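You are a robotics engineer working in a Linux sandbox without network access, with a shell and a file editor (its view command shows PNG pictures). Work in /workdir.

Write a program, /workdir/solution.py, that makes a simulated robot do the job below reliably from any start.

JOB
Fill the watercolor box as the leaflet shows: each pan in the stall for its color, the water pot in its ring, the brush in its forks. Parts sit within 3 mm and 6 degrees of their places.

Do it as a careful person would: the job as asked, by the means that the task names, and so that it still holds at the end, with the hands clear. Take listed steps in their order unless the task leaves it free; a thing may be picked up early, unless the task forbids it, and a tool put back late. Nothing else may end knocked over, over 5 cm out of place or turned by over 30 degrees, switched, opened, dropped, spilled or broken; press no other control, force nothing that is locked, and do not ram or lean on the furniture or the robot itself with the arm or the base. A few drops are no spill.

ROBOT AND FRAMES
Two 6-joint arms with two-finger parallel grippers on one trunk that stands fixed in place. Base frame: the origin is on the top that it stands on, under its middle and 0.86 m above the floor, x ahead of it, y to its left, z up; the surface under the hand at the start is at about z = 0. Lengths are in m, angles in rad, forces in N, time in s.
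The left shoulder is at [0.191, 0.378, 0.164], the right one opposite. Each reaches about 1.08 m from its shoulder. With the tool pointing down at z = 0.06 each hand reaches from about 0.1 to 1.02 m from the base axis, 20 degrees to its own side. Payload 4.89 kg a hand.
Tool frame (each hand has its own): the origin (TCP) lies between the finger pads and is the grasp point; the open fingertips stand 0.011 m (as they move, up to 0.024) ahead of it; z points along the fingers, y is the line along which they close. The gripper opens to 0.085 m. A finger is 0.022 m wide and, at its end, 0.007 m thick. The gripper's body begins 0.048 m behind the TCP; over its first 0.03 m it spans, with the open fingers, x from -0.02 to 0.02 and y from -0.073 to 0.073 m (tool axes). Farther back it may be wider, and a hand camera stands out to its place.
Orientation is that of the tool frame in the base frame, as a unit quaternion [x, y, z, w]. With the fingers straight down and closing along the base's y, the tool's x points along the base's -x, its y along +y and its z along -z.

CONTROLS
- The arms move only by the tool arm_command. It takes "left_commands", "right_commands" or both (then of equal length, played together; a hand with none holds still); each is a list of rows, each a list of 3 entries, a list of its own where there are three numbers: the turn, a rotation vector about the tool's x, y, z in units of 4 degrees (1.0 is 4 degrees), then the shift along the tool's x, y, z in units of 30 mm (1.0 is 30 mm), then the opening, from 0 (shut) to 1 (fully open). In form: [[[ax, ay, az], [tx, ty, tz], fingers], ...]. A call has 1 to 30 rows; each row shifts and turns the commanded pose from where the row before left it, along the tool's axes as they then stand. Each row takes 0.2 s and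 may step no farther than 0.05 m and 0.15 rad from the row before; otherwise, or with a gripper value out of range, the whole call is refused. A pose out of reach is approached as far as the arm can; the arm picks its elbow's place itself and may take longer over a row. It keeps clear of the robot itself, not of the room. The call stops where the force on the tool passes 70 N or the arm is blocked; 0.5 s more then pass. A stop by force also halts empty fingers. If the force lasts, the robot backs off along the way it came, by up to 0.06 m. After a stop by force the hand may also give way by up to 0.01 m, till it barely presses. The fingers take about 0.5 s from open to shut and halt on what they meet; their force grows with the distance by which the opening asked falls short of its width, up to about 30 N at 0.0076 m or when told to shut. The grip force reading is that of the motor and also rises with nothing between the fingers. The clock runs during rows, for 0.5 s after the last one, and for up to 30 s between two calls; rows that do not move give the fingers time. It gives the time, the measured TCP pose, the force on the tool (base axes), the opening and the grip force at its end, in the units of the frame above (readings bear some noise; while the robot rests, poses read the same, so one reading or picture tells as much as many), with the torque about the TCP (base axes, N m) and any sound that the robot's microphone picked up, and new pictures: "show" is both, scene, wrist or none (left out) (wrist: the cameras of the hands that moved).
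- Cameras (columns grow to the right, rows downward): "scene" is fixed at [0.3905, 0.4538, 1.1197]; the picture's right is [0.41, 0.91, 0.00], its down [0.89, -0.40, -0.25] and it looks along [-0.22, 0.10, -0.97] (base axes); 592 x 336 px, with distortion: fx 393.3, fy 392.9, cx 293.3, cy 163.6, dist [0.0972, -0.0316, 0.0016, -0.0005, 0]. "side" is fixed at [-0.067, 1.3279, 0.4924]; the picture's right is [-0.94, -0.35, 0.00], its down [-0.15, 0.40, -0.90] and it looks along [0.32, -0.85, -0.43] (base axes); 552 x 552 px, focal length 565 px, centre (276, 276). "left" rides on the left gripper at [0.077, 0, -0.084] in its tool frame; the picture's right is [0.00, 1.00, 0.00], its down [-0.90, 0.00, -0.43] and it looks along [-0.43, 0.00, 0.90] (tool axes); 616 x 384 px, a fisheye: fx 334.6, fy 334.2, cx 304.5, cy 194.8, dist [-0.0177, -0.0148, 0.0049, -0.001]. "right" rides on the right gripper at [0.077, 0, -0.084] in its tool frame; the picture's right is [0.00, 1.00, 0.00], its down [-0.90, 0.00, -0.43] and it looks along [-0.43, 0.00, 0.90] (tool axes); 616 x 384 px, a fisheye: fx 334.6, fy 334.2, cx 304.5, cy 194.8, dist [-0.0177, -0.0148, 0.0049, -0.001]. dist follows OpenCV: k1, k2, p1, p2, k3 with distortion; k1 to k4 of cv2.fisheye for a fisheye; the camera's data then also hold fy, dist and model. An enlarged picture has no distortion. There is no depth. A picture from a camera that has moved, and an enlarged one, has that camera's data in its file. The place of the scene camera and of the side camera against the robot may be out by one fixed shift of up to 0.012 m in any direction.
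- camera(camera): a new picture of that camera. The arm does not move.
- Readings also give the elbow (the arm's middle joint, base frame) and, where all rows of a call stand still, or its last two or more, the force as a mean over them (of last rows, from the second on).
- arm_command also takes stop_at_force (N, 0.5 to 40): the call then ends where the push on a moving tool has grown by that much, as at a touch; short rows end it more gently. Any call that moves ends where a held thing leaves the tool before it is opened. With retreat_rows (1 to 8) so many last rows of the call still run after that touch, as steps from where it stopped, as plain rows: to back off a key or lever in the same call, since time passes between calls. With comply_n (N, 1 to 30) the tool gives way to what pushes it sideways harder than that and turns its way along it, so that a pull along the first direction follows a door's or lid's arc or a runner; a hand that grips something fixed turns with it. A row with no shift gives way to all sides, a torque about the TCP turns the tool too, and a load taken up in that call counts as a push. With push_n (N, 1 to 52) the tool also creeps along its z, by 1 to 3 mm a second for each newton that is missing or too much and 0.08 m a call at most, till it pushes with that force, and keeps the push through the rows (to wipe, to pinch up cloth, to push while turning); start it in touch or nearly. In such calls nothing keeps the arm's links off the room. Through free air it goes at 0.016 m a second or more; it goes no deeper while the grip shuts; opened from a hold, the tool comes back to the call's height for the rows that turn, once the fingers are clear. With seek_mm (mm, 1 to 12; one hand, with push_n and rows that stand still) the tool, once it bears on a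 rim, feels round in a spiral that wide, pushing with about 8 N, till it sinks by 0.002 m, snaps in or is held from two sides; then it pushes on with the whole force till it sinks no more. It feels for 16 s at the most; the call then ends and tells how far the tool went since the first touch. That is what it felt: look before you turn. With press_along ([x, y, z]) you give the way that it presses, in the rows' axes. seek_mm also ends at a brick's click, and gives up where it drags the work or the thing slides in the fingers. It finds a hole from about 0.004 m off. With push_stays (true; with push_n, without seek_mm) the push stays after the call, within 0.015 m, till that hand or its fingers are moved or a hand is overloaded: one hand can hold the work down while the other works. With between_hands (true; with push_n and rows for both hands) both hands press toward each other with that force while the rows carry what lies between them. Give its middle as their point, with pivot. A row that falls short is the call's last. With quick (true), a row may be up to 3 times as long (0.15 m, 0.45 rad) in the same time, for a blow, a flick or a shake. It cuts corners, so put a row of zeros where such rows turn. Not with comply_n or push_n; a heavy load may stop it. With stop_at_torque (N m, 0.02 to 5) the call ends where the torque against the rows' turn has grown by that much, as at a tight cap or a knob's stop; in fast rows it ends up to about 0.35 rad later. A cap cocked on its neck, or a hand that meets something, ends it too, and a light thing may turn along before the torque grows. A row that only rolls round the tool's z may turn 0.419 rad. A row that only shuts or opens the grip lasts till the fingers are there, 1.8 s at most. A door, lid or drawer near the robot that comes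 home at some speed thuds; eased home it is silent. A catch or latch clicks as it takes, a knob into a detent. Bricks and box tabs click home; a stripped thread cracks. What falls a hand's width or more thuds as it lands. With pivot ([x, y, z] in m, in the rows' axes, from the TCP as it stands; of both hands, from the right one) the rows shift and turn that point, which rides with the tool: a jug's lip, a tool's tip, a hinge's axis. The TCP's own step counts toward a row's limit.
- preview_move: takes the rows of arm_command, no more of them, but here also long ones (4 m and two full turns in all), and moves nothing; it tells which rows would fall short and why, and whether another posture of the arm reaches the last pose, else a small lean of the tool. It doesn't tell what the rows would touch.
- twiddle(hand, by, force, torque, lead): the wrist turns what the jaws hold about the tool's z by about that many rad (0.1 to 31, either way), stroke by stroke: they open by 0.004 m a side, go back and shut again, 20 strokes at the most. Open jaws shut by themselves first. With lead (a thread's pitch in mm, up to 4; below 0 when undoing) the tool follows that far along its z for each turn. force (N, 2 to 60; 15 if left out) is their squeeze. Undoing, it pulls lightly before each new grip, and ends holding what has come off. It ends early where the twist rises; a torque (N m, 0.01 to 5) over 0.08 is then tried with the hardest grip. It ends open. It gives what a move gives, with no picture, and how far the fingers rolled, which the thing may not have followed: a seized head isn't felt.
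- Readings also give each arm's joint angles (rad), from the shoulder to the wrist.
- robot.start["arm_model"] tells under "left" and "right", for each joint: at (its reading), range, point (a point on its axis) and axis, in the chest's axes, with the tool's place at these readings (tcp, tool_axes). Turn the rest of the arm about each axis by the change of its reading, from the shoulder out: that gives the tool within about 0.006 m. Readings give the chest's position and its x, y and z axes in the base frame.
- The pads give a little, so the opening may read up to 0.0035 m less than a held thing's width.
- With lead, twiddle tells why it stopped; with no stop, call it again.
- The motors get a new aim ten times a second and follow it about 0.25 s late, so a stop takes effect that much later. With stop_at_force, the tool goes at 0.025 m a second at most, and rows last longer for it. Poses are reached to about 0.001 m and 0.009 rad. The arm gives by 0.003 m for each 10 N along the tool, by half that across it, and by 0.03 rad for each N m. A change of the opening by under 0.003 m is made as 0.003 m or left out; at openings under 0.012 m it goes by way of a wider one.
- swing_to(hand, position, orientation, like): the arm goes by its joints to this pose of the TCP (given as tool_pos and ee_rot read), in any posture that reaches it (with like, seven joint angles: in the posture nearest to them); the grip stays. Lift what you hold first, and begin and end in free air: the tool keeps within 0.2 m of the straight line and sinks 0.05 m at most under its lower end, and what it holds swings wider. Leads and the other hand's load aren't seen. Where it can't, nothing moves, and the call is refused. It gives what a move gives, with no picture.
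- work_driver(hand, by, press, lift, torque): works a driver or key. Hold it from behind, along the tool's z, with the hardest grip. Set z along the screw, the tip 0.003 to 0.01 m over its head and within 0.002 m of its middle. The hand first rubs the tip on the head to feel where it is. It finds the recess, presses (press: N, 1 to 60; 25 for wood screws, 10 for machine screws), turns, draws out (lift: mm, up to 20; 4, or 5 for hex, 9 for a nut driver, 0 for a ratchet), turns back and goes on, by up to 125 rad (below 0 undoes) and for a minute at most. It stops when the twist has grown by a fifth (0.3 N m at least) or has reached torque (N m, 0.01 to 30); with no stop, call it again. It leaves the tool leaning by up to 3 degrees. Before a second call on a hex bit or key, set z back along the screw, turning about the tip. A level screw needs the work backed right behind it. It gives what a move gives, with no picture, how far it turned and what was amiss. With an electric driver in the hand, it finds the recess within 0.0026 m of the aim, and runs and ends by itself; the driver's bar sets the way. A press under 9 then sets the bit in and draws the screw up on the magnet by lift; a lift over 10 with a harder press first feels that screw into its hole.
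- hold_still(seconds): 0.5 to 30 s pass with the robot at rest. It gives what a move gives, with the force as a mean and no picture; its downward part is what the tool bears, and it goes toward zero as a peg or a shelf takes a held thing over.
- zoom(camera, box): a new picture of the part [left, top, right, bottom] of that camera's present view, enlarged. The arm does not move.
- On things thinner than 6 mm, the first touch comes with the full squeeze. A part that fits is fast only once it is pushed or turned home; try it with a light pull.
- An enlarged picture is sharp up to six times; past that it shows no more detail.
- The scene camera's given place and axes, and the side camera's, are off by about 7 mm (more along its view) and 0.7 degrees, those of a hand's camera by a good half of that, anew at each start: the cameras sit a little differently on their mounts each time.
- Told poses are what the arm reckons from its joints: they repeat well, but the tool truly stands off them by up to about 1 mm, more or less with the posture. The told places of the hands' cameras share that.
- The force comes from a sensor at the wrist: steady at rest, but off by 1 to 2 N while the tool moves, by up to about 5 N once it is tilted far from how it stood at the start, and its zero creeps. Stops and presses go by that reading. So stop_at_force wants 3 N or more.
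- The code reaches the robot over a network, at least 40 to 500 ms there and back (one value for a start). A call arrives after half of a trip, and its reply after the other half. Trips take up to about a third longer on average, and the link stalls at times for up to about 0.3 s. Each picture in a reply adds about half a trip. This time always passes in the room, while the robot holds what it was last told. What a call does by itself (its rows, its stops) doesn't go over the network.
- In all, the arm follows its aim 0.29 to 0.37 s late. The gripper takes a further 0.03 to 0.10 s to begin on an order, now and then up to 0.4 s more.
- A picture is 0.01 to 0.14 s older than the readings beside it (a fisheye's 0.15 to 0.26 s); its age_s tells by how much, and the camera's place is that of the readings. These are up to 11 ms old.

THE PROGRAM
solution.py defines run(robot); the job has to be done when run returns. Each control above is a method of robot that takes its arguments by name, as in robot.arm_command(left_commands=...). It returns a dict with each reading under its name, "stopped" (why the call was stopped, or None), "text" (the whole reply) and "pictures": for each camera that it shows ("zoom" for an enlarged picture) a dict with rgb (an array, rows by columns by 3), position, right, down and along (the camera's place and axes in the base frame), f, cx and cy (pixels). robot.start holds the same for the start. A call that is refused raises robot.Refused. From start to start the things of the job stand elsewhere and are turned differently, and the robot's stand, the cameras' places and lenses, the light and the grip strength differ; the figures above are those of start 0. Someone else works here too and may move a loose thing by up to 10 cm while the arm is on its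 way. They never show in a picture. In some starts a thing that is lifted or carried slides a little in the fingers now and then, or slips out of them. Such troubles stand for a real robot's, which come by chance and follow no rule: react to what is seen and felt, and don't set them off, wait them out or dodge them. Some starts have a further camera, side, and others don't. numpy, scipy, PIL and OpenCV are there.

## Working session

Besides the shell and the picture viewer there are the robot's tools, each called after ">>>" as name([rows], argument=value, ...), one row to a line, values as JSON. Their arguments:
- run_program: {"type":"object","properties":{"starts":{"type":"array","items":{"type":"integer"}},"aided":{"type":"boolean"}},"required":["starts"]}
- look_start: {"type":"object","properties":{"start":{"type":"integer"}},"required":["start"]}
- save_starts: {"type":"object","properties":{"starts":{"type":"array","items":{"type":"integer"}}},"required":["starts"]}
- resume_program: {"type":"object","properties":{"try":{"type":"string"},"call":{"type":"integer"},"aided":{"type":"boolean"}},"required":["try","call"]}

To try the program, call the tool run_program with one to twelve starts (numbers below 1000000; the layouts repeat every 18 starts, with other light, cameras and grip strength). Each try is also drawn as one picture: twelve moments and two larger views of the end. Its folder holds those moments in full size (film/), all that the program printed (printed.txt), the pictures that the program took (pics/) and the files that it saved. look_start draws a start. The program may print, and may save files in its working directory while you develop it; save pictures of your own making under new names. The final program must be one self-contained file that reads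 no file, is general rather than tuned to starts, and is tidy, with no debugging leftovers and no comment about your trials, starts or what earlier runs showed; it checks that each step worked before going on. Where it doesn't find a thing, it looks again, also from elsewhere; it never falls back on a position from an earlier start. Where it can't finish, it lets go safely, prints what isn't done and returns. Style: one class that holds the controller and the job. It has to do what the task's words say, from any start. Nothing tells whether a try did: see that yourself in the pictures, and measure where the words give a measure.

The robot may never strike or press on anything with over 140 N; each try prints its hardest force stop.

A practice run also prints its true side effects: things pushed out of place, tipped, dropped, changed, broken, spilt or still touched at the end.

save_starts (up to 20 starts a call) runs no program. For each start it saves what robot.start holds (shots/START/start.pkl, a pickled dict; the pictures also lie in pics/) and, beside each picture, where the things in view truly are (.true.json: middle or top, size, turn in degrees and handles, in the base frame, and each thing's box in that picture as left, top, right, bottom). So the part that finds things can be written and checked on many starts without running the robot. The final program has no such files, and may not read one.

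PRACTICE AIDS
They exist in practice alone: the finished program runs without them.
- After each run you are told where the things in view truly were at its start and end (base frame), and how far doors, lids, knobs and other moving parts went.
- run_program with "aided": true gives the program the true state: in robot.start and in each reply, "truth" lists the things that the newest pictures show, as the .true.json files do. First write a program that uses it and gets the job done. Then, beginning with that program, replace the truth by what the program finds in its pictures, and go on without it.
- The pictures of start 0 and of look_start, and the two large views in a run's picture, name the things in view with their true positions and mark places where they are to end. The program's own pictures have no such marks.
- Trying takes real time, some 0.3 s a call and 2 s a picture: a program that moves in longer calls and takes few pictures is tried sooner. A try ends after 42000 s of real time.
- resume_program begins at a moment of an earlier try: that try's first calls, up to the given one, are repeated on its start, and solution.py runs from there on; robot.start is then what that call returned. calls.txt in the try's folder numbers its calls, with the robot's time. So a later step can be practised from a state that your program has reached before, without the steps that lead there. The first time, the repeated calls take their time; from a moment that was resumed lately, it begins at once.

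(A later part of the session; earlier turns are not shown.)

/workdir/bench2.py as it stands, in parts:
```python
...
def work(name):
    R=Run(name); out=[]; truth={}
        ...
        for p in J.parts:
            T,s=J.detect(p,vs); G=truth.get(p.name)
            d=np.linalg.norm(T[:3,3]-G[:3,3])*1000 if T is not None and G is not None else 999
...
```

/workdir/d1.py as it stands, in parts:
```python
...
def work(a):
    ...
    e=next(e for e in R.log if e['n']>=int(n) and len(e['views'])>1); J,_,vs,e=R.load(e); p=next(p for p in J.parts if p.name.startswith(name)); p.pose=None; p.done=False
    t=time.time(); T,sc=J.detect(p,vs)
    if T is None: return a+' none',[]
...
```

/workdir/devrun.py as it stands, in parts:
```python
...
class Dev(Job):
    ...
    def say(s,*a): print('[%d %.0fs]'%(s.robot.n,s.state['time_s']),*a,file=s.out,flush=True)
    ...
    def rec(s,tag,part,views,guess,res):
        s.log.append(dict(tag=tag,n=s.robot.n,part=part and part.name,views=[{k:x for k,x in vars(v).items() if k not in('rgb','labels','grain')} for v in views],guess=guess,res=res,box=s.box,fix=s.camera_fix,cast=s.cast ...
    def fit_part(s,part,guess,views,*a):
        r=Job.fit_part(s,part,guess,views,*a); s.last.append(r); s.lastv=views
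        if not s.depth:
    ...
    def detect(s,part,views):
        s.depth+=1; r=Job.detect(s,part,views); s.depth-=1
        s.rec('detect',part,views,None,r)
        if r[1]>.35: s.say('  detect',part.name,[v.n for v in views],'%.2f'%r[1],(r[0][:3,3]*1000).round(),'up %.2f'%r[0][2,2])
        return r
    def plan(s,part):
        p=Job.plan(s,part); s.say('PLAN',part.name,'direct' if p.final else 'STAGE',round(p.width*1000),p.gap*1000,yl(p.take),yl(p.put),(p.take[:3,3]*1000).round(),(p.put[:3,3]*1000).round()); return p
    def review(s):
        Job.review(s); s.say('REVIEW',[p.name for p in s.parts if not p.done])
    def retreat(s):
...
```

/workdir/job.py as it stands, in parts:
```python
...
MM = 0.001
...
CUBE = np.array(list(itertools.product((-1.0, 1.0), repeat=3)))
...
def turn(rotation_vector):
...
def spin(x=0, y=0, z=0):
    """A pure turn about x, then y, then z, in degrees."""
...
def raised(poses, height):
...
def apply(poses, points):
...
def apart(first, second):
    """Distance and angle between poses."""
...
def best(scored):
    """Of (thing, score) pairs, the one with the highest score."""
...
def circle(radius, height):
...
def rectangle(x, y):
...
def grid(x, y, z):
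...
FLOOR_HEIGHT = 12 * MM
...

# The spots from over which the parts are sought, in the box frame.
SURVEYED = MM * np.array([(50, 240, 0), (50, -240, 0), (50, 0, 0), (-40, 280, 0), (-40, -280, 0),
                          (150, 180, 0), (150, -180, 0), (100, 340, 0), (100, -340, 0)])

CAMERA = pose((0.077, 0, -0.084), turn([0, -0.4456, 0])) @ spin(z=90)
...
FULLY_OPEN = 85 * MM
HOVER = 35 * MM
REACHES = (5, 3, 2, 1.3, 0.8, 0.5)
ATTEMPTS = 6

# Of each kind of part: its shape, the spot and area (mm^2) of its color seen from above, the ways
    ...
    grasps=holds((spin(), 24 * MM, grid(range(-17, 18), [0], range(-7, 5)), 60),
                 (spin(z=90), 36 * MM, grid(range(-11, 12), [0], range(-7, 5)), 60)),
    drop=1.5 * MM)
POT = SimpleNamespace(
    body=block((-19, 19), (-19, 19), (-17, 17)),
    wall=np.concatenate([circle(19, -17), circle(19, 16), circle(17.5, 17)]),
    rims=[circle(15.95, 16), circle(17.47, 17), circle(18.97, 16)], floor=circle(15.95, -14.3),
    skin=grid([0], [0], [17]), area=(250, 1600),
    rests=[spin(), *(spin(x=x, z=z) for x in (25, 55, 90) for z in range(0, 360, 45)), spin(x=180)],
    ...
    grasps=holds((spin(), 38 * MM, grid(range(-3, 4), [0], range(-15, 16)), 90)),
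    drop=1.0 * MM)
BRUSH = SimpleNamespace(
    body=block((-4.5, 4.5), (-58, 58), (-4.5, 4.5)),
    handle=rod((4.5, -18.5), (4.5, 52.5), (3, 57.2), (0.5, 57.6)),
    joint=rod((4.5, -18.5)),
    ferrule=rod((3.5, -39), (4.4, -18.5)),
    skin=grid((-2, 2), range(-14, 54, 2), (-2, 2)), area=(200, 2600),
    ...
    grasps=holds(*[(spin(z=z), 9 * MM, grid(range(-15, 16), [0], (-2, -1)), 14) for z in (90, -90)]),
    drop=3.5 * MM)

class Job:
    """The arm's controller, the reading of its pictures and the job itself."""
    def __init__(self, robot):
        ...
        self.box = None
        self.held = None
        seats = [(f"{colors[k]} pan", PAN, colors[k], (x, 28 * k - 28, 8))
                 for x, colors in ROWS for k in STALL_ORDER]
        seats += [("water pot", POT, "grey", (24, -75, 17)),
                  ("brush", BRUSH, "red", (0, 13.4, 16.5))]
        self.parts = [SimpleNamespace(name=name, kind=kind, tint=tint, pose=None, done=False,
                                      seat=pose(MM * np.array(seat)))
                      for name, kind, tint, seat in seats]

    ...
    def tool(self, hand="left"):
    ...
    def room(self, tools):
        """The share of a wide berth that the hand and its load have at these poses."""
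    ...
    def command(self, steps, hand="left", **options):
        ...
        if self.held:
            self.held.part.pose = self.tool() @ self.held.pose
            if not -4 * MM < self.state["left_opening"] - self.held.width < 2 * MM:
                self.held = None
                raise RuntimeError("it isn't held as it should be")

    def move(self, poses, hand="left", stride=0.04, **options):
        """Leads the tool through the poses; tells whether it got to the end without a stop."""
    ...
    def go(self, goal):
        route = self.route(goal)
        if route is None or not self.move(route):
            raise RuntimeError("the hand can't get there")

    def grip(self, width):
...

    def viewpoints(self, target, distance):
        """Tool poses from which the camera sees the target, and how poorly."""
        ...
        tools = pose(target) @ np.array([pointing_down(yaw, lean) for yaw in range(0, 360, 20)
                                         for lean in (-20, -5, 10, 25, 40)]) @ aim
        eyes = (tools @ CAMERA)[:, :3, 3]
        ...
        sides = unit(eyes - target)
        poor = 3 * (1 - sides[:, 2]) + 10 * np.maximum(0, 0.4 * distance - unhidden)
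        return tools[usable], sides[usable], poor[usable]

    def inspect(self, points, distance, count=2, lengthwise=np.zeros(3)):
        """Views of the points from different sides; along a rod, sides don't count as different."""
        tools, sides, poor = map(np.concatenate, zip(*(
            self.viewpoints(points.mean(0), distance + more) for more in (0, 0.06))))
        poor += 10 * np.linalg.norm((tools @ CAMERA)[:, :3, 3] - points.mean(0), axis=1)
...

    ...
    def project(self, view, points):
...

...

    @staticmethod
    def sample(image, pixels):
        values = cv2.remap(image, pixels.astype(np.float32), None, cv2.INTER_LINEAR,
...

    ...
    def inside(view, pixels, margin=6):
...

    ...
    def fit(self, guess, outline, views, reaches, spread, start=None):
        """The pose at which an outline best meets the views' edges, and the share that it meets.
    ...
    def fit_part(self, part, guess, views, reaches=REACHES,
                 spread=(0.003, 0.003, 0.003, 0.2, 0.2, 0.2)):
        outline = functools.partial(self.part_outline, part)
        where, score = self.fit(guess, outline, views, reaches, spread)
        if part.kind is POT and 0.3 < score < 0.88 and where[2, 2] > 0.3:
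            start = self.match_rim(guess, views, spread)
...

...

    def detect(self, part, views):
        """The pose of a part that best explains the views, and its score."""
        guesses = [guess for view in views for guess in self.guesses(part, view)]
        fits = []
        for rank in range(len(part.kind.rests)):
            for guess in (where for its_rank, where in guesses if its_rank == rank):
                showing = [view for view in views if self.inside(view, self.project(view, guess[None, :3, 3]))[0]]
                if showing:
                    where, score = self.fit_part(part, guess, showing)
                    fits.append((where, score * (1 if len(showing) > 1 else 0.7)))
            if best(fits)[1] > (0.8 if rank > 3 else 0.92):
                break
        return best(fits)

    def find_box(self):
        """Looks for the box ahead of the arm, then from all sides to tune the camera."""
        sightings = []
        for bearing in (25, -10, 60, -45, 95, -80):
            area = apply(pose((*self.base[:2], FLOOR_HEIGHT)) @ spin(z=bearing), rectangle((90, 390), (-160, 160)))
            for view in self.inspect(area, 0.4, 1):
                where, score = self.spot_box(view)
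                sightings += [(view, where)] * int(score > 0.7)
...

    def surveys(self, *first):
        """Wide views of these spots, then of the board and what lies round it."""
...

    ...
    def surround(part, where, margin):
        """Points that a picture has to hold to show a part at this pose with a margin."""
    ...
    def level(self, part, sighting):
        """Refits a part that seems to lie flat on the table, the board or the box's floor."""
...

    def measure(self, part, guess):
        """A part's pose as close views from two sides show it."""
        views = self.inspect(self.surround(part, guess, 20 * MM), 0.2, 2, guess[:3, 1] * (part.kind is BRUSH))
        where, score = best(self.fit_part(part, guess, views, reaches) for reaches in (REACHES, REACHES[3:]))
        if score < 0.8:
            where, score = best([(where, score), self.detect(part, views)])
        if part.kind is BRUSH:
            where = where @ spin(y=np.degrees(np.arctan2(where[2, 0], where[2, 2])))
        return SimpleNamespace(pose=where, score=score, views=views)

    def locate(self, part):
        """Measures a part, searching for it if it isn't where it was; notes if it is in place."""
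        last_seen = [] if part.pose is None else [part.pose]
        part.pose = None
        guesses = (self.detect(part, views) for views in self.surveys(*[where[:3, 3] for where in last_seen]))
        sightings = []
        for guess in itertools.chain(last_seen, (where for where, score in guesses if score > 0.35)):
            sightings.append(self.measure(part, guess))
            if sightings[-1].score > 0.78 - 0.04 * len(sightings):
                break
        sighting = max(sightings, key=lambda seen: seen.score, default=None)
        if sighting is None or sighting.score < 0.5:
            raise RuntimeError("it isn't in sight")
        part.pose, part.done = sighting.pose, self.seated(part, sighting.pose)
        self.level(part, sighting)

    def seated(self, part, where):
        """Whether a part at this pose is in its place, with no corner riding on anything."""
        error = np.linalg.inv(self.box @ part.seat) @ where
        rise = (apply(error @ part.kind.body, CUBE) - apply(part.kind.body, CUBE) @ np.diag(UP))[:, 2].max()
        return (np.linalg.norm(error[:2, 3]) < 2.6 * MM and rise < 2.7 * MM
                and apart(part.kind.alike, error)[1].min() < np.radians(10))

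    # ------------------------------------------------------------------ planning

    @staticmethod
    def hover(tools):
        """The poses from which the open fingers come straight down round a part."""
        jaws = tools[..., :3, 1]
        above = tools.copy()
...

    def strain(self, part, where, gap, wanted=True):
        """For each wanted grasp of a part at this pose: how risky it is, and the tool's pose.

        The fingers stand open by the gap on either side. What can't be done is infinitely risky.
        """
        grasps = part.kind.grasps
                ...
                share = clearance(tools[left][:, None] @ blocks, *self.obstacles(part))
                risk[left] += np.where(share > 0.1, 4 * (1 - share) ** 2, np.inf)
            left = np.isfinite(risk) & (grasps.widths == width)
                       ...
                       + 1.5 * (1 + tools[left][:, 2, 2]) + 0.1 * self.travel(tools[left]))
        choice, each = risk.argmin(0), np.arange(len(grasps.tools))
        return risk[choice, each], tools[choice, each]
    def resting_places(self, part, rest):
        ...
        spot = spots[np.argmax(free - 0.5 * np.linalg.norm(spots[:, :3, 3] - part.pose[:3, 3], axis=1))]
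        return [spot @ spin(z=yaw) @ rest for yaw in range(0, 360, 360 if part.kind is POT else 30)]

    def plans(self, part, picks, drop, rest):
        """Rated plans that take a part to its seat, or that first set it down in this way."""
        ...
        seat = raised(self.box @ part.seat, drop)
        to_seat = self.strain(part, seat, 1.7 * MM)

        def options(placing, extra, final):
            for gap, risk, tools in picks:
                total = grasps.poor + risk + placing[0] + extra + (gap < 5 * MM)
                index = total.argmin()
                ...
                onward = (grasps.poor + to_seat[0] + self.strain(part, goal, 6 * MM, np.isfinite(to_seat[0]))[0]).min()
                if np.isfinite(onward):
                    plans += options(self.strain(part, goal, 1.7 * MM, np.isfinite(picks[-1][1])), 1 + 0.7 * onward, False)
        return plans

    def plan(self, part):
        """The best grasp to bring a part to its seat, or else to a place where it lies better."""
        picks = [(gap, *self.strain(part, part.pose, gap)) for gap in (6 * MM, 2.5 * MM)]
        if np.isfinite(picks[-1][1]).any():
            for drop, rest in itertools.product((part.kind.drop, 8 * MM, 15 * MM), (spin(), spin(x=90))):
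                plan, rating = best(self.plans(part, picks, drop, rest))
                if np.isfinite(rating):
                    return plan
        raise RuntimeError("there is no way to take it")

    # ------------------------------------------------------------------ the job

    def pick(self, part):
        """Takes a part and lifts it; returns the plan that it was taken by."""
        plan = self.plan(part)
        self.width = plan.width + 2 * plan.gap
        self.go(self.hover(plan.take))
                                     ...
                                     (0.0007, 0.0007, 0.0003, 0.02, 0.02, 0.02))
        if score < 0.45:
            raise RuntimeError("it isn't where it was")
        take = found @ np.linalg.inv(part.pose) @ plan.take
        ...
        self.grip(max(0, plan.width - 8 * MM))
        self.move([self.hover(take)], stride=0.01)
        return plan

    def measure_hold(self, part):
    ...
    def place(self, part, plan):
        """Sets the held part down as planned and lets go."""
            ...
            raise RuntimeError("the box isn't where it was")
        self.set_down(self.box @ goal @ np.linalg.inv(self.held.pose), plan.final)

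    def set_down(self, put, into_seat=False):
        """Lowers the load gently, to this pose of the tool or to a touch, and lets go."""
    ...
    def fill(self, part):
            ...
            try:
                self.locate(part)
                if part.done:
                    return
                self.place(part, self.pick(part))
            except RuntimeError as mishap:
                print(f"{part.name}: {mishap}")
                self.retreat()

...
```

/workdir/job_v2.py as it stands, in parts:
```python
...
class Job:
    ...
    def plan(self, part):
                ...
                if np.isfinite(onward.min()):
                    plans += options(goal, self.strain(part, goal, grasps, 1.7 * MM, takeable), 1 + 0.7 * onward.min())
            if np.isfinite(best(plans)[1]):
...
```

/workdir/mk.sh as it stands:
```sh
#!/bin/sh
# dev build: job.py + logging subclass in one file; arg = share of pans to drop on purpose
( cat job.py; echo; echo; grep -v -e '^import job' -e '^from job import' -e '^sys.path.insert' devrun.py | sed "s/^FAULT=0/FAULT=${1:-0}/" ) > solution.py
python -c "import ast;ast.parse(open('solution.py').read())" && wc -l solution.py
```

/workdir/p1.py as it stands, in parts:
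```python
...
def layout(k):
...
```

```bash
cd /workdir && cp job.py job_v4.py && python - <<'EOF'
s=open('job.py').read()
def rep(a,b,n=1):
    global s
    assert s.count(a)==n,(s.count(a),a)
    s=s.replace(a,b)
rep('''# The spots from over which the parts are sought, in the box frame.
SURVEYED = MM * np.array([(50, 240, 0), (50, -240, 0), (50, 0, 0), (-40, 280, 0), (-40, -280, 0),
                          (150, 180, 0), (150, -180, 0), (100, 340, 0), (100, -340, 0)])
''','''# The spots round which the parts are sought, from high above and from close by, in the box frame.
SURVEYED = MM * np.array([(50, 240, 0), (50, -240, 0), (50, 0, 0), (-40, 280, 0), (-40, -280, 0),
                          (150, 180, 0), (150, -180, 0), (100, 340, 0), (100, -340, 0)])
COMBED = grid((-10, 110), (-220, -110, 0, 110, 220), [0])
# From this far off the vertical (as its cosine) the paint of an overturned pan shows.
SLANT = 0.7
''')
rep('''    drop=1.5 * MM)''','''    stages=[spin(), spin(x=90)], drop=1.5 * MM)''')
rep('''    drop=1.0 * MM)''','''    stages=[spin(), spin(x=90)], drop=1.0 * MM)''')
rep('''    drop=3.5 * MM)''','''    stages=[spin()], drop=3.5 * MM)''')
rep('''        self.held = None
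        seats =''','''        self.held = None
        self.tried = []
        seats =''')
rep('''tint=tint, pose=None, done=False,
                                      seat=pose(MM * np.array(seat)))''','''tint=tint, seat=pose(MM * np.array(seat)),
                                      pose=None, score=0, done=False)''')
rep('''            self.held.part.pose = self.tool() @ self.held.pose
            if not -4 * MM < self.state["left_opening"] - self.held.width < 2 * MM:
                self.held = None
''','''            part = self.held.part
            part.pose = self.tool() @ self.held.pose
            if not -4 * MM < self.state["left_opening"] - self.held.width < 2 * MM:
                part.pose[2, 3] = min(part.pose[2, 3], FLOOR_HEIGHT + 12 * MM)
                self.held = None
''')
rep('''        route = self.route(goal)
        if route is None or not self.move(route):
            raise RuntimeError("the hand can't get there")
''','''        """Moves to a pose, feeling the way if it leads close by things."""
        route = self.route(goal)
        cramped = route is not None and self.room(route).min() < 0
        if route is None or not self.move(route, **({"stop_at_force": 10} if cramped else {})):
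            raise RuntimeError("the hand can't get there")
''')
rep('''def viewpoints(self, target, distance):''','''def viewpoints(self, target, distance, slant):''')
rep('''for lean in (-20, -5, 10, 25, 40)]) @ aim''','''for lean in range(-35, 56, 15)]) @ aim''')
rep('''poor = 3 * (1 - sides[:, 2]) + 10''','''poor = 3 / slant ** 3 * np.abs(slant - sides[:, 2]) + 10''')
rep('''def inspect(self, points, distance, count=2, lengthwise=np.zeros(3)):''','''def inspect(self, points, distance, count=2, slant=1.0, lengthwise=np.zeros(3)):''')
rep('''self.viewpoints(points.mean(0), distance + more) for''','''self.viewpoints(points.mean(0), distance + more, slant) for''')
rep('''                 spread=(0.003, 0.003, 0.003, 0.2, 0.2, 0.2)):
        outline = functools.partial(self.part_outline, part)
        where, score = self.fit(guess, outline, views, reaches, spread)
        if part.kind is POT and''','''                 spread=(0.003, 0.003, 0.003, 0.2, 0.2, 0.2), thorough=True):
        if not views:
            return guess, 0
        outline = functools.partial(self.part_outline, part)
        where, score = self.fit(guess, outline, views, reaches, spread)
        if thorough and part.kind is POT and''')
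a=s.index('    def detect(self, part, views):'); b=s.index('    def find_box(self):')
s=s[:a]+'''    def detect(self, part, views):
        """The two places at which a part best explains the views: poses and scores, best first."""
        def rate(guess, thorough):
            showing = [view for view in views
                       if self.inside(view, self.project(view, guess[None, :3, 3]))[0]]
            where, score = self.fit_part(part, guess, showing, thorough=thorough)
            return where, score * (1 if len(showing) > 1 else 0.7)

        guesses = [guess for view in views for guess in self.guesses(part, view)]
        fits, found = [], []
        for rank in range(len(part.kind.rests)):
            fits += [rate(where, False) for its_rank, where in guesses if its_rank == rank]
            if best(fits)[1] > (0.8 if rank > 3 else 0.92):
                break
        while fits and len(found) < 2:
            where, score = best(fits)
            found.append(best([(where, score), rate(where, True)]))
            fits = [fit for fit in fits if apart(where, fit[0])[0] > 15 * MM]
        return sorted(found, key=lambda fit: -fit[1])

'''+s[b:]
a=s.index('    def surveys(self, *first):'); b=s.index('    @staticmethod\n    def surround')
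s=s[:a]+'''    def surveys(self, spots):
        """Wide views of each of the spots in turn."""
        return (self.inspect(spot + rectangle((-160, 160), (-140, 140)), 0.38) for spot in spots)

    def close_ups(self, spots):
        """Slanting views of what lies just round each of the spots in turn."""
        return (self.inspect(spot + circle(85, 0), 0.24, slant=SLANT) for spot in spots)

    def take_stock(self):
        """Finds roughly where the parts lie."""
        for count, views in enumerate(self.surveys(apply(self.box, SURVEYED)), 1):
            for part in self.parts:
                if part.score < (0.8 if count <= 2 else 0.45):
                    found = [fit for fit in self.detect(part, views) if fit[1] > 0.45]
                    part.pose, part.score = best([(part.pose, part.score), *found])
            if count >= 2 and all(part.pose is not None for part in self.parts):
                return

'''+s[b:]
a=s.index('    def measure(self, part, guess):'); b=s.index('    def seated(self, part, where):')
s=s[:a]+'''    def measure(self, part, guess):
        """A part's pose as close views from two sides show it."""
        overturned = part.kind is not BRUSH and guess[2, 2] < -0.3
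        views = self.inspect(self.surround(part, guess, 20 * MM), 0.2, 2, SLANT if overturned else 1,
                             guess[:3, 1] * (part.kind is BRUSH))
        where, score = best(self.fit_part(part, guess, views, reaches) for reaches in (REACHES, REACHES[3:]))
        if score < 0.8:
            where, score = best([(where, score), *self.detect(part, views)])
        if part.kind is BRUSH:
            where = where @ spin(y=np.degrees(np.arctan2(where[2, 0], where[2, 2])))
        return SimpleNamespace(pose=where, score=score, views=views)

    def leads(self, part, last_seen):
        """Poses at which a part may lie: where it was, then what an ever wider search turns up."""
        yield from last_seen
        near = [where[:3, 3] for where in last_seen]
        for views in itertools.chain(self.close_ups(near),
                                     self.surveys([*near, *apply(self.box, SURVEYED)]),
                                     self.close_ups(apply(self.box, COMBED))):
            yield from (where for where, score in self.detect(part, views) if score > 0.35)

    def locate(self, part):
        """Measures a part, searching for it if need be; notes if it is in place."""
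        last_seen = [] if part.pose is None else [part.pose]
        part.pose, sightings = None, []
        for guess in self.leads(part, last_seen):
            sightings.append(self.measure(part, guess))
            distance, angle = apart(guess, sightings[-1].pose)
            if 0.35 < sightings[-1].score < 0.75 and (distance > 8 * MM or angle > 1):
                sightings.append(self.measure(part, sightings[-1].pose))
            if max(seen.score for seen in sightings) > max(0.6, 0.77 - 0.03 * len(sightings)):
                break
        sighting = max(sightings, key=lambda seen: seen.score, default=None)
        if sighting and sighting.score > 0.5:
            part.pose, part.score = sighting.pose, sighting.score
            part.done = self.seated(part, sighting.pose)
            self.level(part, sighting)

'''+s[b:]
rep('''    def strain(self, part, where, gap, wanted=True):
        """For each wanted grasp of a part at this pose: how risky it is, and the tool's pose.

        The fingers stand open by the gap on either side. What can't be done is infinitely risky.
        """''','''    def strain(self, part, where, gap, wanted=True, slack=0):
        """For each wanted grasp of a part at this pose: how risky it is, and the tool's pose.

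        The fingers stand open by the gap on either side, and may graze things by the slack, a
        share of their margins. What can't be done is infinitely risky.
        """''')
rep('''np.where(share > 0.1, 4 * (1 - share) ** 2, np.inf)''','''np.where(share > 0.1 - slack, 4 * (1 - share) ** 2, np.inf)''')
rep('''        choice, each = risk.argmin(0)''','''        for tried in self.tried:
            risk += 2 * (np.abs((tools - tried) * (1, 1, 1, 30)).max((2, 3)) < 0.3)
        choice, each = risk.argmin(0)''')
rep('''range(0, 360, 360 if part.kind is POT else 30)]''','''range(0, 360, 30)]''')
rep('''total = grasps.poor + risk + placing[0] + extra + (gap < 5 * MM)''','''total = grasps.poor + risk + placing[0] + extra + GAPS[gap]''')
rep('''                if np.isfinite(onward):
''','''                # An overturned part is laid on its side even if it takes two more moves from there.
                if rest[2, 2] > part.pose[2, 2] + 0.5:
                    onward = min(onward, 20)
                if np.isfinite(onward):
''')
rep('''np.isfinite(picks[-1][1])), 1 + 0.7''','''takeable), 1 + 0.7''')
rep('''        to_seat = self.strain(part, seat, 1.7 * MM)
''','''        to_seat = self.strain(part, seat, 1.7 * MM)
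        takeable = np.isfinite([risk for _, risk, _ in picks]).any(0)
''')
a=s.index('    def plan(self, part):'); b=s.index('        self.width = plan.width + 2 * plan.gap')
s=s[:a]+'''    def plan(self, part):
        """The best way to bring a part to its seat, or else to a place where it lies better."""
        for slack, drop in itertools.product((0, 0.6), (part.kind.drop, 8 * MM, 15 * MM)):
            picks = [(gap, *self.strain(part, part.pose, gap, slack=slack)) for gap in GAPS]
            for rest in part.kind.stages:
                plan, rating = best(self.plans(part, picks, drop, rest))
                if np.isfinite(rating):
                    return plan
        return None

    # ------------------------------------------------------------------ the job

    def pick(self, part, plan):
        """Takes a part as planned and lifts it."""
        self.tried.append(plan.take)
'''+s[b:]
rep('''        if score < 0.45:
            raise RuntimeError("it isn't where it was")''','''        if score < 0.45 * part.score:
            self.tried.pop()
            raise RuntimeError("it isn't where it was")''')
rep('''        self.move([self.hover(take)], stride=0.01)
        return plan
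''','''        self.move([self.hover(take)], stride=0.01)
''')
rep('''        self.set_down(self.box @ goal @ np.linalg.inv(self.held.pose), plan.final)
''','''        self.set_down(self.box @ goal @ np.linalg.inv(self.held.pose), plan.final)
        part.pose = self.box @ (part.seat if plan.final else goal)
''')
rep('''                self.locate(part)
                if part.done:
                    return
                self.place(part, self.pick(part))
''','''                self.locate(part)
                plan = None if part.done or part.pose is None else self.plan(part)
                if plan is None:
                    return
                self.pick(part, plan)
                self.place(part, plan)
''')
rep('''HOVER = 35 * MM
''','''HOVER = 35 * MM
# How far the fingers may stand off a part on their way down, and how poor each choice is.
GAPS = {6 * MM: 0, 2.5 * MM: 1, 0.8 * MM: 5}
''')
rep('ATTEMPTS = 6','ATTEMPTS = 7')
open('job.py','w').write(s)

s=open('devrun.py').read()
rep('''    def fit_part(s,part,guess,views,*a):
        r=Job.fit_part(s,part,guess,views,*a);''','''    def fit_part(s,part,guess,views,*a,**k):
        r=Job.fit_part(s,part,guess,views,*a,**k);''')
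rep('''        s.depth+=1; r=Job.detect(s,part,views); s.depth-=1
        s.rec('detect',part,views,None,r)
        if r[1]>.35: s.say('  detect',part.name,[v.n for v in views],'%.2f'%r[1],(r[0][:3,3]*1000).round(),'up %.2f'%r[0][2,2])
        return r''','''        s.depth+=1; R=Job.detect(s,part,views); s.depth-=1
        s.rec('detect',part,views,None,best(R))
        for r in R:
            if r[1]>.35: s.say('  detect',part.name,[v.n for v in views],'%.2f'%r[1],(r[0][:3,3]*1000).round(),'up %.2f'%r[0][2,2])
        return R''')
rep('''        p=Job.plan(s,part); s.say(''','''        p=Job.plan(s,part)
        if p is None: s.say('NOPLAN',part.name); return p
        s.say(''')
open('devrun.py','w').write(s)
EOF
sed -i 's/T,sc=J.detect(p,vs)/T,sc=best(J.detect(p,vs))/' d1.py; sed -i 's/T,s=J.detect(p,vs)/T,s=best(J.detect(p,vs))/' bench2.py
cat > p2.py <<'EOF'
"offline planner on overturned parts"
from p1 import *
from multiprocessing import Pool
from devrun import yl
def work(a):
    k,idx,rest,xy,z,yaw=a
    J=layout(k); out=[]
    for p in J.parts[:idx]: p.pose=J.box@p.seat; p.done=True
    p=J.parts[idx]; T=spin(z=yaw)@spin(*rest); h=apply(T@p.kind.body,CUBE)[:,2].max()
    p.pose=J.box@pose((xy[0]*MM,xy[1]*MM,z*MM+h))@T; t=time.time()
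    for i in range(5):
        pl=J.plan(p)
        if pl is None: out.append('NOPLAN'); break
        r0=J.route(J.hover(pl.take)); at(J,J.hover(pl.take),pl.width);J.held=SimpleNamespace(part=p,pose=np.linalg.inv(pl.take)@p.pose)
        r=J.route(raised(pl.put,HOVER));J.held=None
        p.pose=pl.put@np.linalg.inv(pl.take)@p.pose;at(J,raised(pl.put,HOVER),pl.width)
        ang=lambda T:round(np.degrees(np.arccos(-T[2,2]))*np.sign(T[2,0]))
        out.append('%s w%d g%.1f %d>%d %s'%('D' if pl.final else 'S(up%.0f)'%p.pose[2,2],pl.width*1000,pl.gap*1000,ang(pl.take),ang(pl.put),'NOROUTE' if r is None else 'h%.0f'%(1000*r[:,2,3].max())))
        if pl.final: break
    return '%s %s %s %s yaw %d: %s  %.0fs'%(k,p.name[:6],rest,xy,yaw,' | '.join(out),time.time()-t)
if __name__=='__main__':
    rng=np.random.default_rng(0); A=[]
    for idx,rest in [(0,(180,0,0)),(1,(180,0,0)),(2,(180,0,0)),(4,(180,0,0)),(5,(180,0,0)),(8,(180,0,0)),(9,(180,0,0)),(6,(90,0,0)),(7,(0,90,0)),(1,(0,90,0)),(10,(180,0,0)),(10,(180,0,0)),(10,(90,0,0)),(10,(90,0,0))]:
        for xy,z in (((int(rng.uniform(-20,120)),int(rng.choice([-1,1])*rng.uniform(135,150))),-4),((110,int(rng.uniform(-70,70))),0.5)):
            A.append((int(rng.choice([0,6,9])),idx,rest,xy,z,int(rng.uniform(0,360))))
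    for o in Pool(2).imap(work,A): print(o,flush=True)
EOF
export OMP_NUM_THREADS=1 OPENBLAS_NUM_THREADS=1; timeout 570 python p2.py
```

```text
0 purple (180, 0, 0) (69, 135) yaw 292: S(up0) w36 g6.0 40>-50 h93 | S(up1) w36 g6.0 45>-45 h69 | D w24 g6.0 15>15 h81  6s
6 purple (180, 0, 0) (110, -67) yaw 218: S(up0) w36 g6.0 -35>55 h76 | S(up1) w36 g6.0 -40>50 h75 | D w24 g6.0 15>15 h81  5s
0 orange (180, 0, 0) (82, 143) yaw 0: S(up0) w36 g6.0 -35>55 h75 | S(up1) w36 g6.0 -30>60 h79 | D w24 g6.0 10>10 h81  6s
9 orange (180, 0, 0) (110, 60) yaw 308: S(up0) w36 g6.0 35>-55 h75 | S(up1) w36 g6.0 45>-45 h69 | D w24 g6.0 10>10 h81  5s
9 pink p (180, 0, 0) (-15, 137) yaw 194: S(up0) w36 g6.0 -30>60 h70 | D w36 g6.0 -30>60 h75  3s
0 pink p (180, 0, 0) (110, 50) yaw 152: S(up0) w36 g6.0 55>-35 h71 | D w36 g6.0 -30>60 h75  3s
6 yellow (180, 0, 0) (-16, -136) yaw 221: S(up0) w36 g6.0 55>-35 h72 | D w36 g6.0 -30>60 h75  3s
6 yellow (180, 0, 0) (110, 23) yaw 138: S(up0) w36 g6.0 40>-50 h78 | D w36 g6.0 -30>60 h75  4s
9 black  (180, 0, 0) (119, 145) yaw 247: S(up0) w36 g6.0 -30>60 h70 | S(up1) w36 g6.0 40>-50 h70 | D w24 g6.0 25>25 h80  6s
9 black  (180, 0, 0) (110, 21) yaw 48: S(up0) w36 g6.0 -30>60 h75 | S(up1) w36 g6.0 40>-50 h70 | D w24 g6.0 25>25 h80  5s
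6 green  (180, 0, 0) (81, -142) yaw 320: S(up0) w36 g6.0 -30>60 h76 | S(up1) w36 g6.0 40>-50 h70 | D w36 g6.0 35>35 h79  4s
6 green  (180, 0, 0) (110, -26) yaw 336: S(up0) w36 g6.0 -30>60 h75 | S(up1) w36 g6.0 40>-50 h70 | D w36 g6.0 35>35 h79  5s
6 blue p (180, 0, 0) (30, 139) yaw 121: S(up0) w36 g6.0 -30>60 h70 | D w36 g6.0 -30>60 h75  3s
9 blue p (180, 0, 0) (110, 13) yaw 320: S(up0) w36 g6.0 40>-50 h77 | D w36 g6.0 -30>60 h75  3s
6 teal p (90, 0, 0) (11, -144) yaw 283: S(up0) w36 g6.0 25>25 h70 | D w36 g6.0 -50>40 h80  3s
9 teal p (90, 0, 0) (110, -58) yaw 86: S(up1) w36 g6.0 40>-50 h76 | D w24 g6.0 15>15 h81  3s
0 brown  (0, 90, 0) (102, -140) yaw 162: NOPLAN  9s
9 brown  (0, 90, 0) (110, -48) yaw 83: S(up1) w24 g6.0 60>-30 h73 | D w36 g6.0 45>45 h78  4s
9 orange (0, 90, 0) (-12, 141) yaw 208: NOPLAN  23s
0 orange (0, 90, 0) (110, -42) yaw 107: D w24 g6.0 55>-35 h80  1s
0 water  (180, 0, 0) (74, 149) yaw 37: S(up0) w38 g6.0 -40>50 h83 | D w38 g6.0 -30>60 h80  47s
6 water  (180, 0, 0) (110, -18) yaw 333: S(up0) w38 g6.0 -40>50 h88 | D w38 g6.0 -33>60 h79  39s
0 water  (180, 0, 0) (41, 149) yaw 223: S(up0) w38 g6.0 -30>60 h83 | D w38 g6.0 -30>60 h80  49s
6 water  (180, 0, 0) (110, 0) yaw 358: S(up0) w38 g6.0 60>-30 h80 | D w38 g6.0 50>-40 h86  49s
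6 water  (90, 0, 0) (112, -146) yaw 190: D w38 g6.0 -30>60 h80  3s
0 water  (90, 0, 0) (110, 0) yaw 149: D w38 g6.0 47>-45 h81  3s
0 water  (90, 0, 0) (82, 145) yaw 262: D w38 g6.0 -30>60 h80  4s
0 water  (90, 0, 0) (110, 60) yaw 333: D w38 g6.0 -41>60 h81  3s
```

```bash
cd /workdir && python - <<'EOF'
s=open('job.py').read()
s=s.replace("stages=[spin(), spin(x=90)], drop=1.5 * MM)","stages=[spin(), spin(x=90), spin(y=90)], drop=1.5 * MM)")
open('job.py','w').write(s)
EOF
cat > p3.py <<'EOF'
from p2 import *
if __name__=='__main__':
    A=[(0,7,(0,90,0),(102,-140),-4,162),(9,1,(0,90,0),(-12,141),-4,208),
       (0,0,(180,0,0),(31,-28),0,0),(0,1,(180,0,0),(31,56),0,0),(0,3,(180,0,0),(31,28),0,0),(0,4,(180,0,0),(31,84),0,0),(0,9,(180,0,0),(-31,84),0,0),(0,7,(180,0,0),(-31,0),0,0),
       (0,7,(90,0,0),(-31,0),0,0),(0,7,(0,90,0),(-31,0),0,0),(0,5,(0,90,0),(-31,-28),0,0),(0,5,(90,0,0),(-31,-28),0,0),(0,5,(180,0,0),(-31,-75),0,30),
       (0,3,(0,0,0),(31,14),16,40),(0,9,(0,0,0),(-31,40),16,70),(0,9,(180,0,0),(-31,40),16,70),(0,9,(0,0,0),(24,-75),8,70),(0,9,(0,0,0),(0,10),0,90),
       (0,11,(0,0,0),(0,11),13.7,0),(0,11,(0,0,10),(31,11),16,0),(0,11,(0,0,0),(0,13.4),12,0),(0,11,(0,0,0),(68,0),0.5,0),(0,11,(0,0,0),(-68,0),-4,0),(0,11,(0,0,0),(-80,0),-12,0),
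       (0,10,(0,0,0),(-31,-75),0,0),(0,10,(90,0,0),(-31,-75),0,0),(0,2,(0,0,0),(-90,30),-12,20),(0,2,(0,0,0),(-120,30),-12,20),(0,2,(180,0,0),(-90,30),-12,20)]
    for o in Pool(2).imap(work,A): print(o,flush=True)
EOF
export OMP_NUM_THREADS=1 OPENBLAS_NUM_THREADS=1; timeout 570 python p3.py
```

```text
0 brown  (0, 90, 0) (102, -140) yaw 162: S(up0) w24 g6.0 5>5 h81 | S(up1) w24 g6.0 40>-50 h71 | D w36 g6.0 40>40 h78  7s
9 orange (0, 90, 0) (-12, 141) yaw 208: S(up0) w24 g6.0 20>20 h73 | D w24 g6.0 60>-30 h81  6s
0 purple (180, 0, 0) (31, -28) yaw 0: S(up0) w24 g2.5 45>-45 h79 | D w24 g6.0 40>-50 h277  3s
0 orange (180, 0, 0) (31, 56) yaw 0: S(up0) w36 g6.0 -35>55 h82 | S(up1) w36 g6.0 -30>60 h79 | D w24 g6.0 10>10 h81  5s
0 red pa (180, 0, 0) (31, 28) yaw 0: S(up0) w36 g6.0 -30>60 h82 | S(up1) w36 g6.0 -30>60 h79 | D w36 g6.0 15>15 h80  5s
0 yellow (180, 0, 0) (31, 84) yaw 0: S(up0) w36 g6.0 50>-40 h76 | D w36 g6.0 -40>50 h77  3s
0 blue p (180, 0, 0) (-31, 84) yaw 0: S(up0) w36 g6.0 55>-35 h76 | D w36 g6.0 -50>40 h78  2s
0 brown  (180, 0, 0) (-31, 0) yaw 0: S(up0) w36 g6.0 55>-35 h95 | S(up0) w36 g6.0 -10>-10 h84 | D w36 g6.0 -30>60 h75  2s
0 brown  (90, 0, 0) (-31, 0) yaw 0: NOPLAN  9s
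0 brown  (0, 90, 0) (-31, 0) yaw 0: S(up1) w24 g6.0 60>-30 h87 | D w36 g6.0 45>45 h78  1s
0 black  (0, 90, 0) (-31, -28) yaw 0: D w24 g6.0 55>-35 h81  0s
0 black  (90, 0, 0) (-31, -28) yaw 0: NOPLAN  10s
0 black  (180, 0, 0) (-31, -75) yaw 30: S(up0) w24 g6.0 -30>60 h80 | D w24 g6.0 -35>55 h77  3s
0 red pa (0, 0, 0) (31, 14) yaw 40: D w36 g6.0 15>15 h94  1s
0 blue p (0, 0, 0) (-31, 40) yaw 70: D w36 g6.0 15>15 h94  1s
0 blue p (180, 0, 0) (-31, 40) yaw 70: S(up0) w36 g6.0 -35>55 h91 | D w36 g6.0 -30>60 h75  3s
0 blue p (0, 0, 0) (24, -75) yaw 70: D w36 g6.0 10>10 h85  1s
0 blue p (0, 0, 0) (0, 10) yaw 90: S(up1) w36 g2.5 10>10 h80 | D w36 g6.0 10>10 h78  7s
0 brush (0, 0, 0) (0, 11) yaw 0: D w9 g6.0 -15>-15 h90  0s
0 brush (0, 0, 10) (31, 11) yaw 0: D w9 g6.0 -10>-10 h90  0s
0 brush (0, 0, 0) (0, 13.4) yaw 0: D w9 g0.8 -15>-15 h90  2s
0 brush (0, 0, 0) (68, 0) yaw 0: NOPLAN  3s
0 brush (0, 0, 0) (-68, 0) yaw 0: NOPLAN  2s
0 brush (0, 0, 0) (-80, 0) yaw 0: NOPLAN  2s
0 water  (0, 0, 0) (-31, -75) yaw 0: D w38 g6.0 30>30 h82  4s
0 water  (90, 0, 0) (-31, -75) yaw 0: S(up0) w38 g2.5 -30>-15 h84 | D w38 g6.0 55>-35 h87  26s
0 pink p (0, 0, 0) (-90, 30) yaw 20: S(up1) w24 g6.0 30>30 h73 | D w36 g6.0 15>15 h80  3s
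0 pink p (0, 0, 0) (-120, 30) yaw 20: D w36 g6.0 45>45 h78  1s
0 pink p (180, 0, 0) (-90, 30) yaw 20: S(up0) w36 g0.8 60>-30 h95 | D w36 g6.0 -30>60 h75  3s
```

```bash
cd /workdir && python - <<'EOF'
s=open('job.py').read()
a='''                 (spin(z=90), 36 * MM, grid(range(-11, 12), [0], range(-7, 5)), 60)),'''
assert a in s
s=s.replace(a,'''                 (spin(z=90), 36 * MM, grid(range(-11, 12), [0], range(-7, 5)), 60),
                 (spin(x=90), 16 * MM, grid(range(-16, 17), [0], range(-10, 11)), 90)),''')
open('job.py','w').write(s)
EOF
cat > p3.py <<'EOF'
from p2 import *
if __name__=='__main__':
    A=[(0,7,(90,0,0),(-31,0),0,0),(0,5,(90,0,0),(-31,-28),0,0),(0,5,(90,0,0),(-31,-75),0,90),(0,0,(90,0,0),(-70,30),-4,90),(0,0,(0,0,0),(20,120),-4,0),(0,2,(0,0,0),(20,120),-4,0),(0,2,(0,0,0),(20,126),-4,90)]
    for o in Pool(2).imap(work,A): print(o,flush=True)
EOF
export OMP_NUM_THREADS=1 OPENBLAS_NUM_THREADS=1; timeout 570 python p3.py; sed -i 's/s.n>CAP/s.n>CAP*(2 if FAULT else 1)/' devrun.py; ./mk.sh 0.7
```

```text
0 brown  (90, 0, 0) (-31, 0) yaw 0: S(up0) w16 g6.0 -20>-20 h90 | D w36 g6.0 -30>60 h75  3s
0 black  (90, 0, 0) (-31, -28) yaw 0: S(up0) w16 g6.0 -50>40 h83 | D w24 g6.0 -35>55 h77  4s
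0 black  (90, 0, 0) (-31, -75) yaw 90: S(up1) w36 g6.0 -30>60 h79 | D w24 g6.0 25>25 h80  2s
0 purple (90, 0, 0) (-70, 30) yaw 90: S(up1) w36 g6.0 60>-30 h92 | D w24 g6.0 10>10 h81  3s
0 purple (0, 0, 0) (20, 120) yaw 0: S(up1) w36 g6.0 20>20 h92 | D w24 g6.0 10>10 h81  3s
0 pink p (0, 0, 0) (20, 120) yaw 0: D w36 g6.0 15>15 h80  1s
0 pink p (0, 0, 0) (20, 126) yaw 90: S(up1) w24 g6.0 15>15 h75 | D w36 g6.0 15>15 h80  3s
1309 solution.py
```

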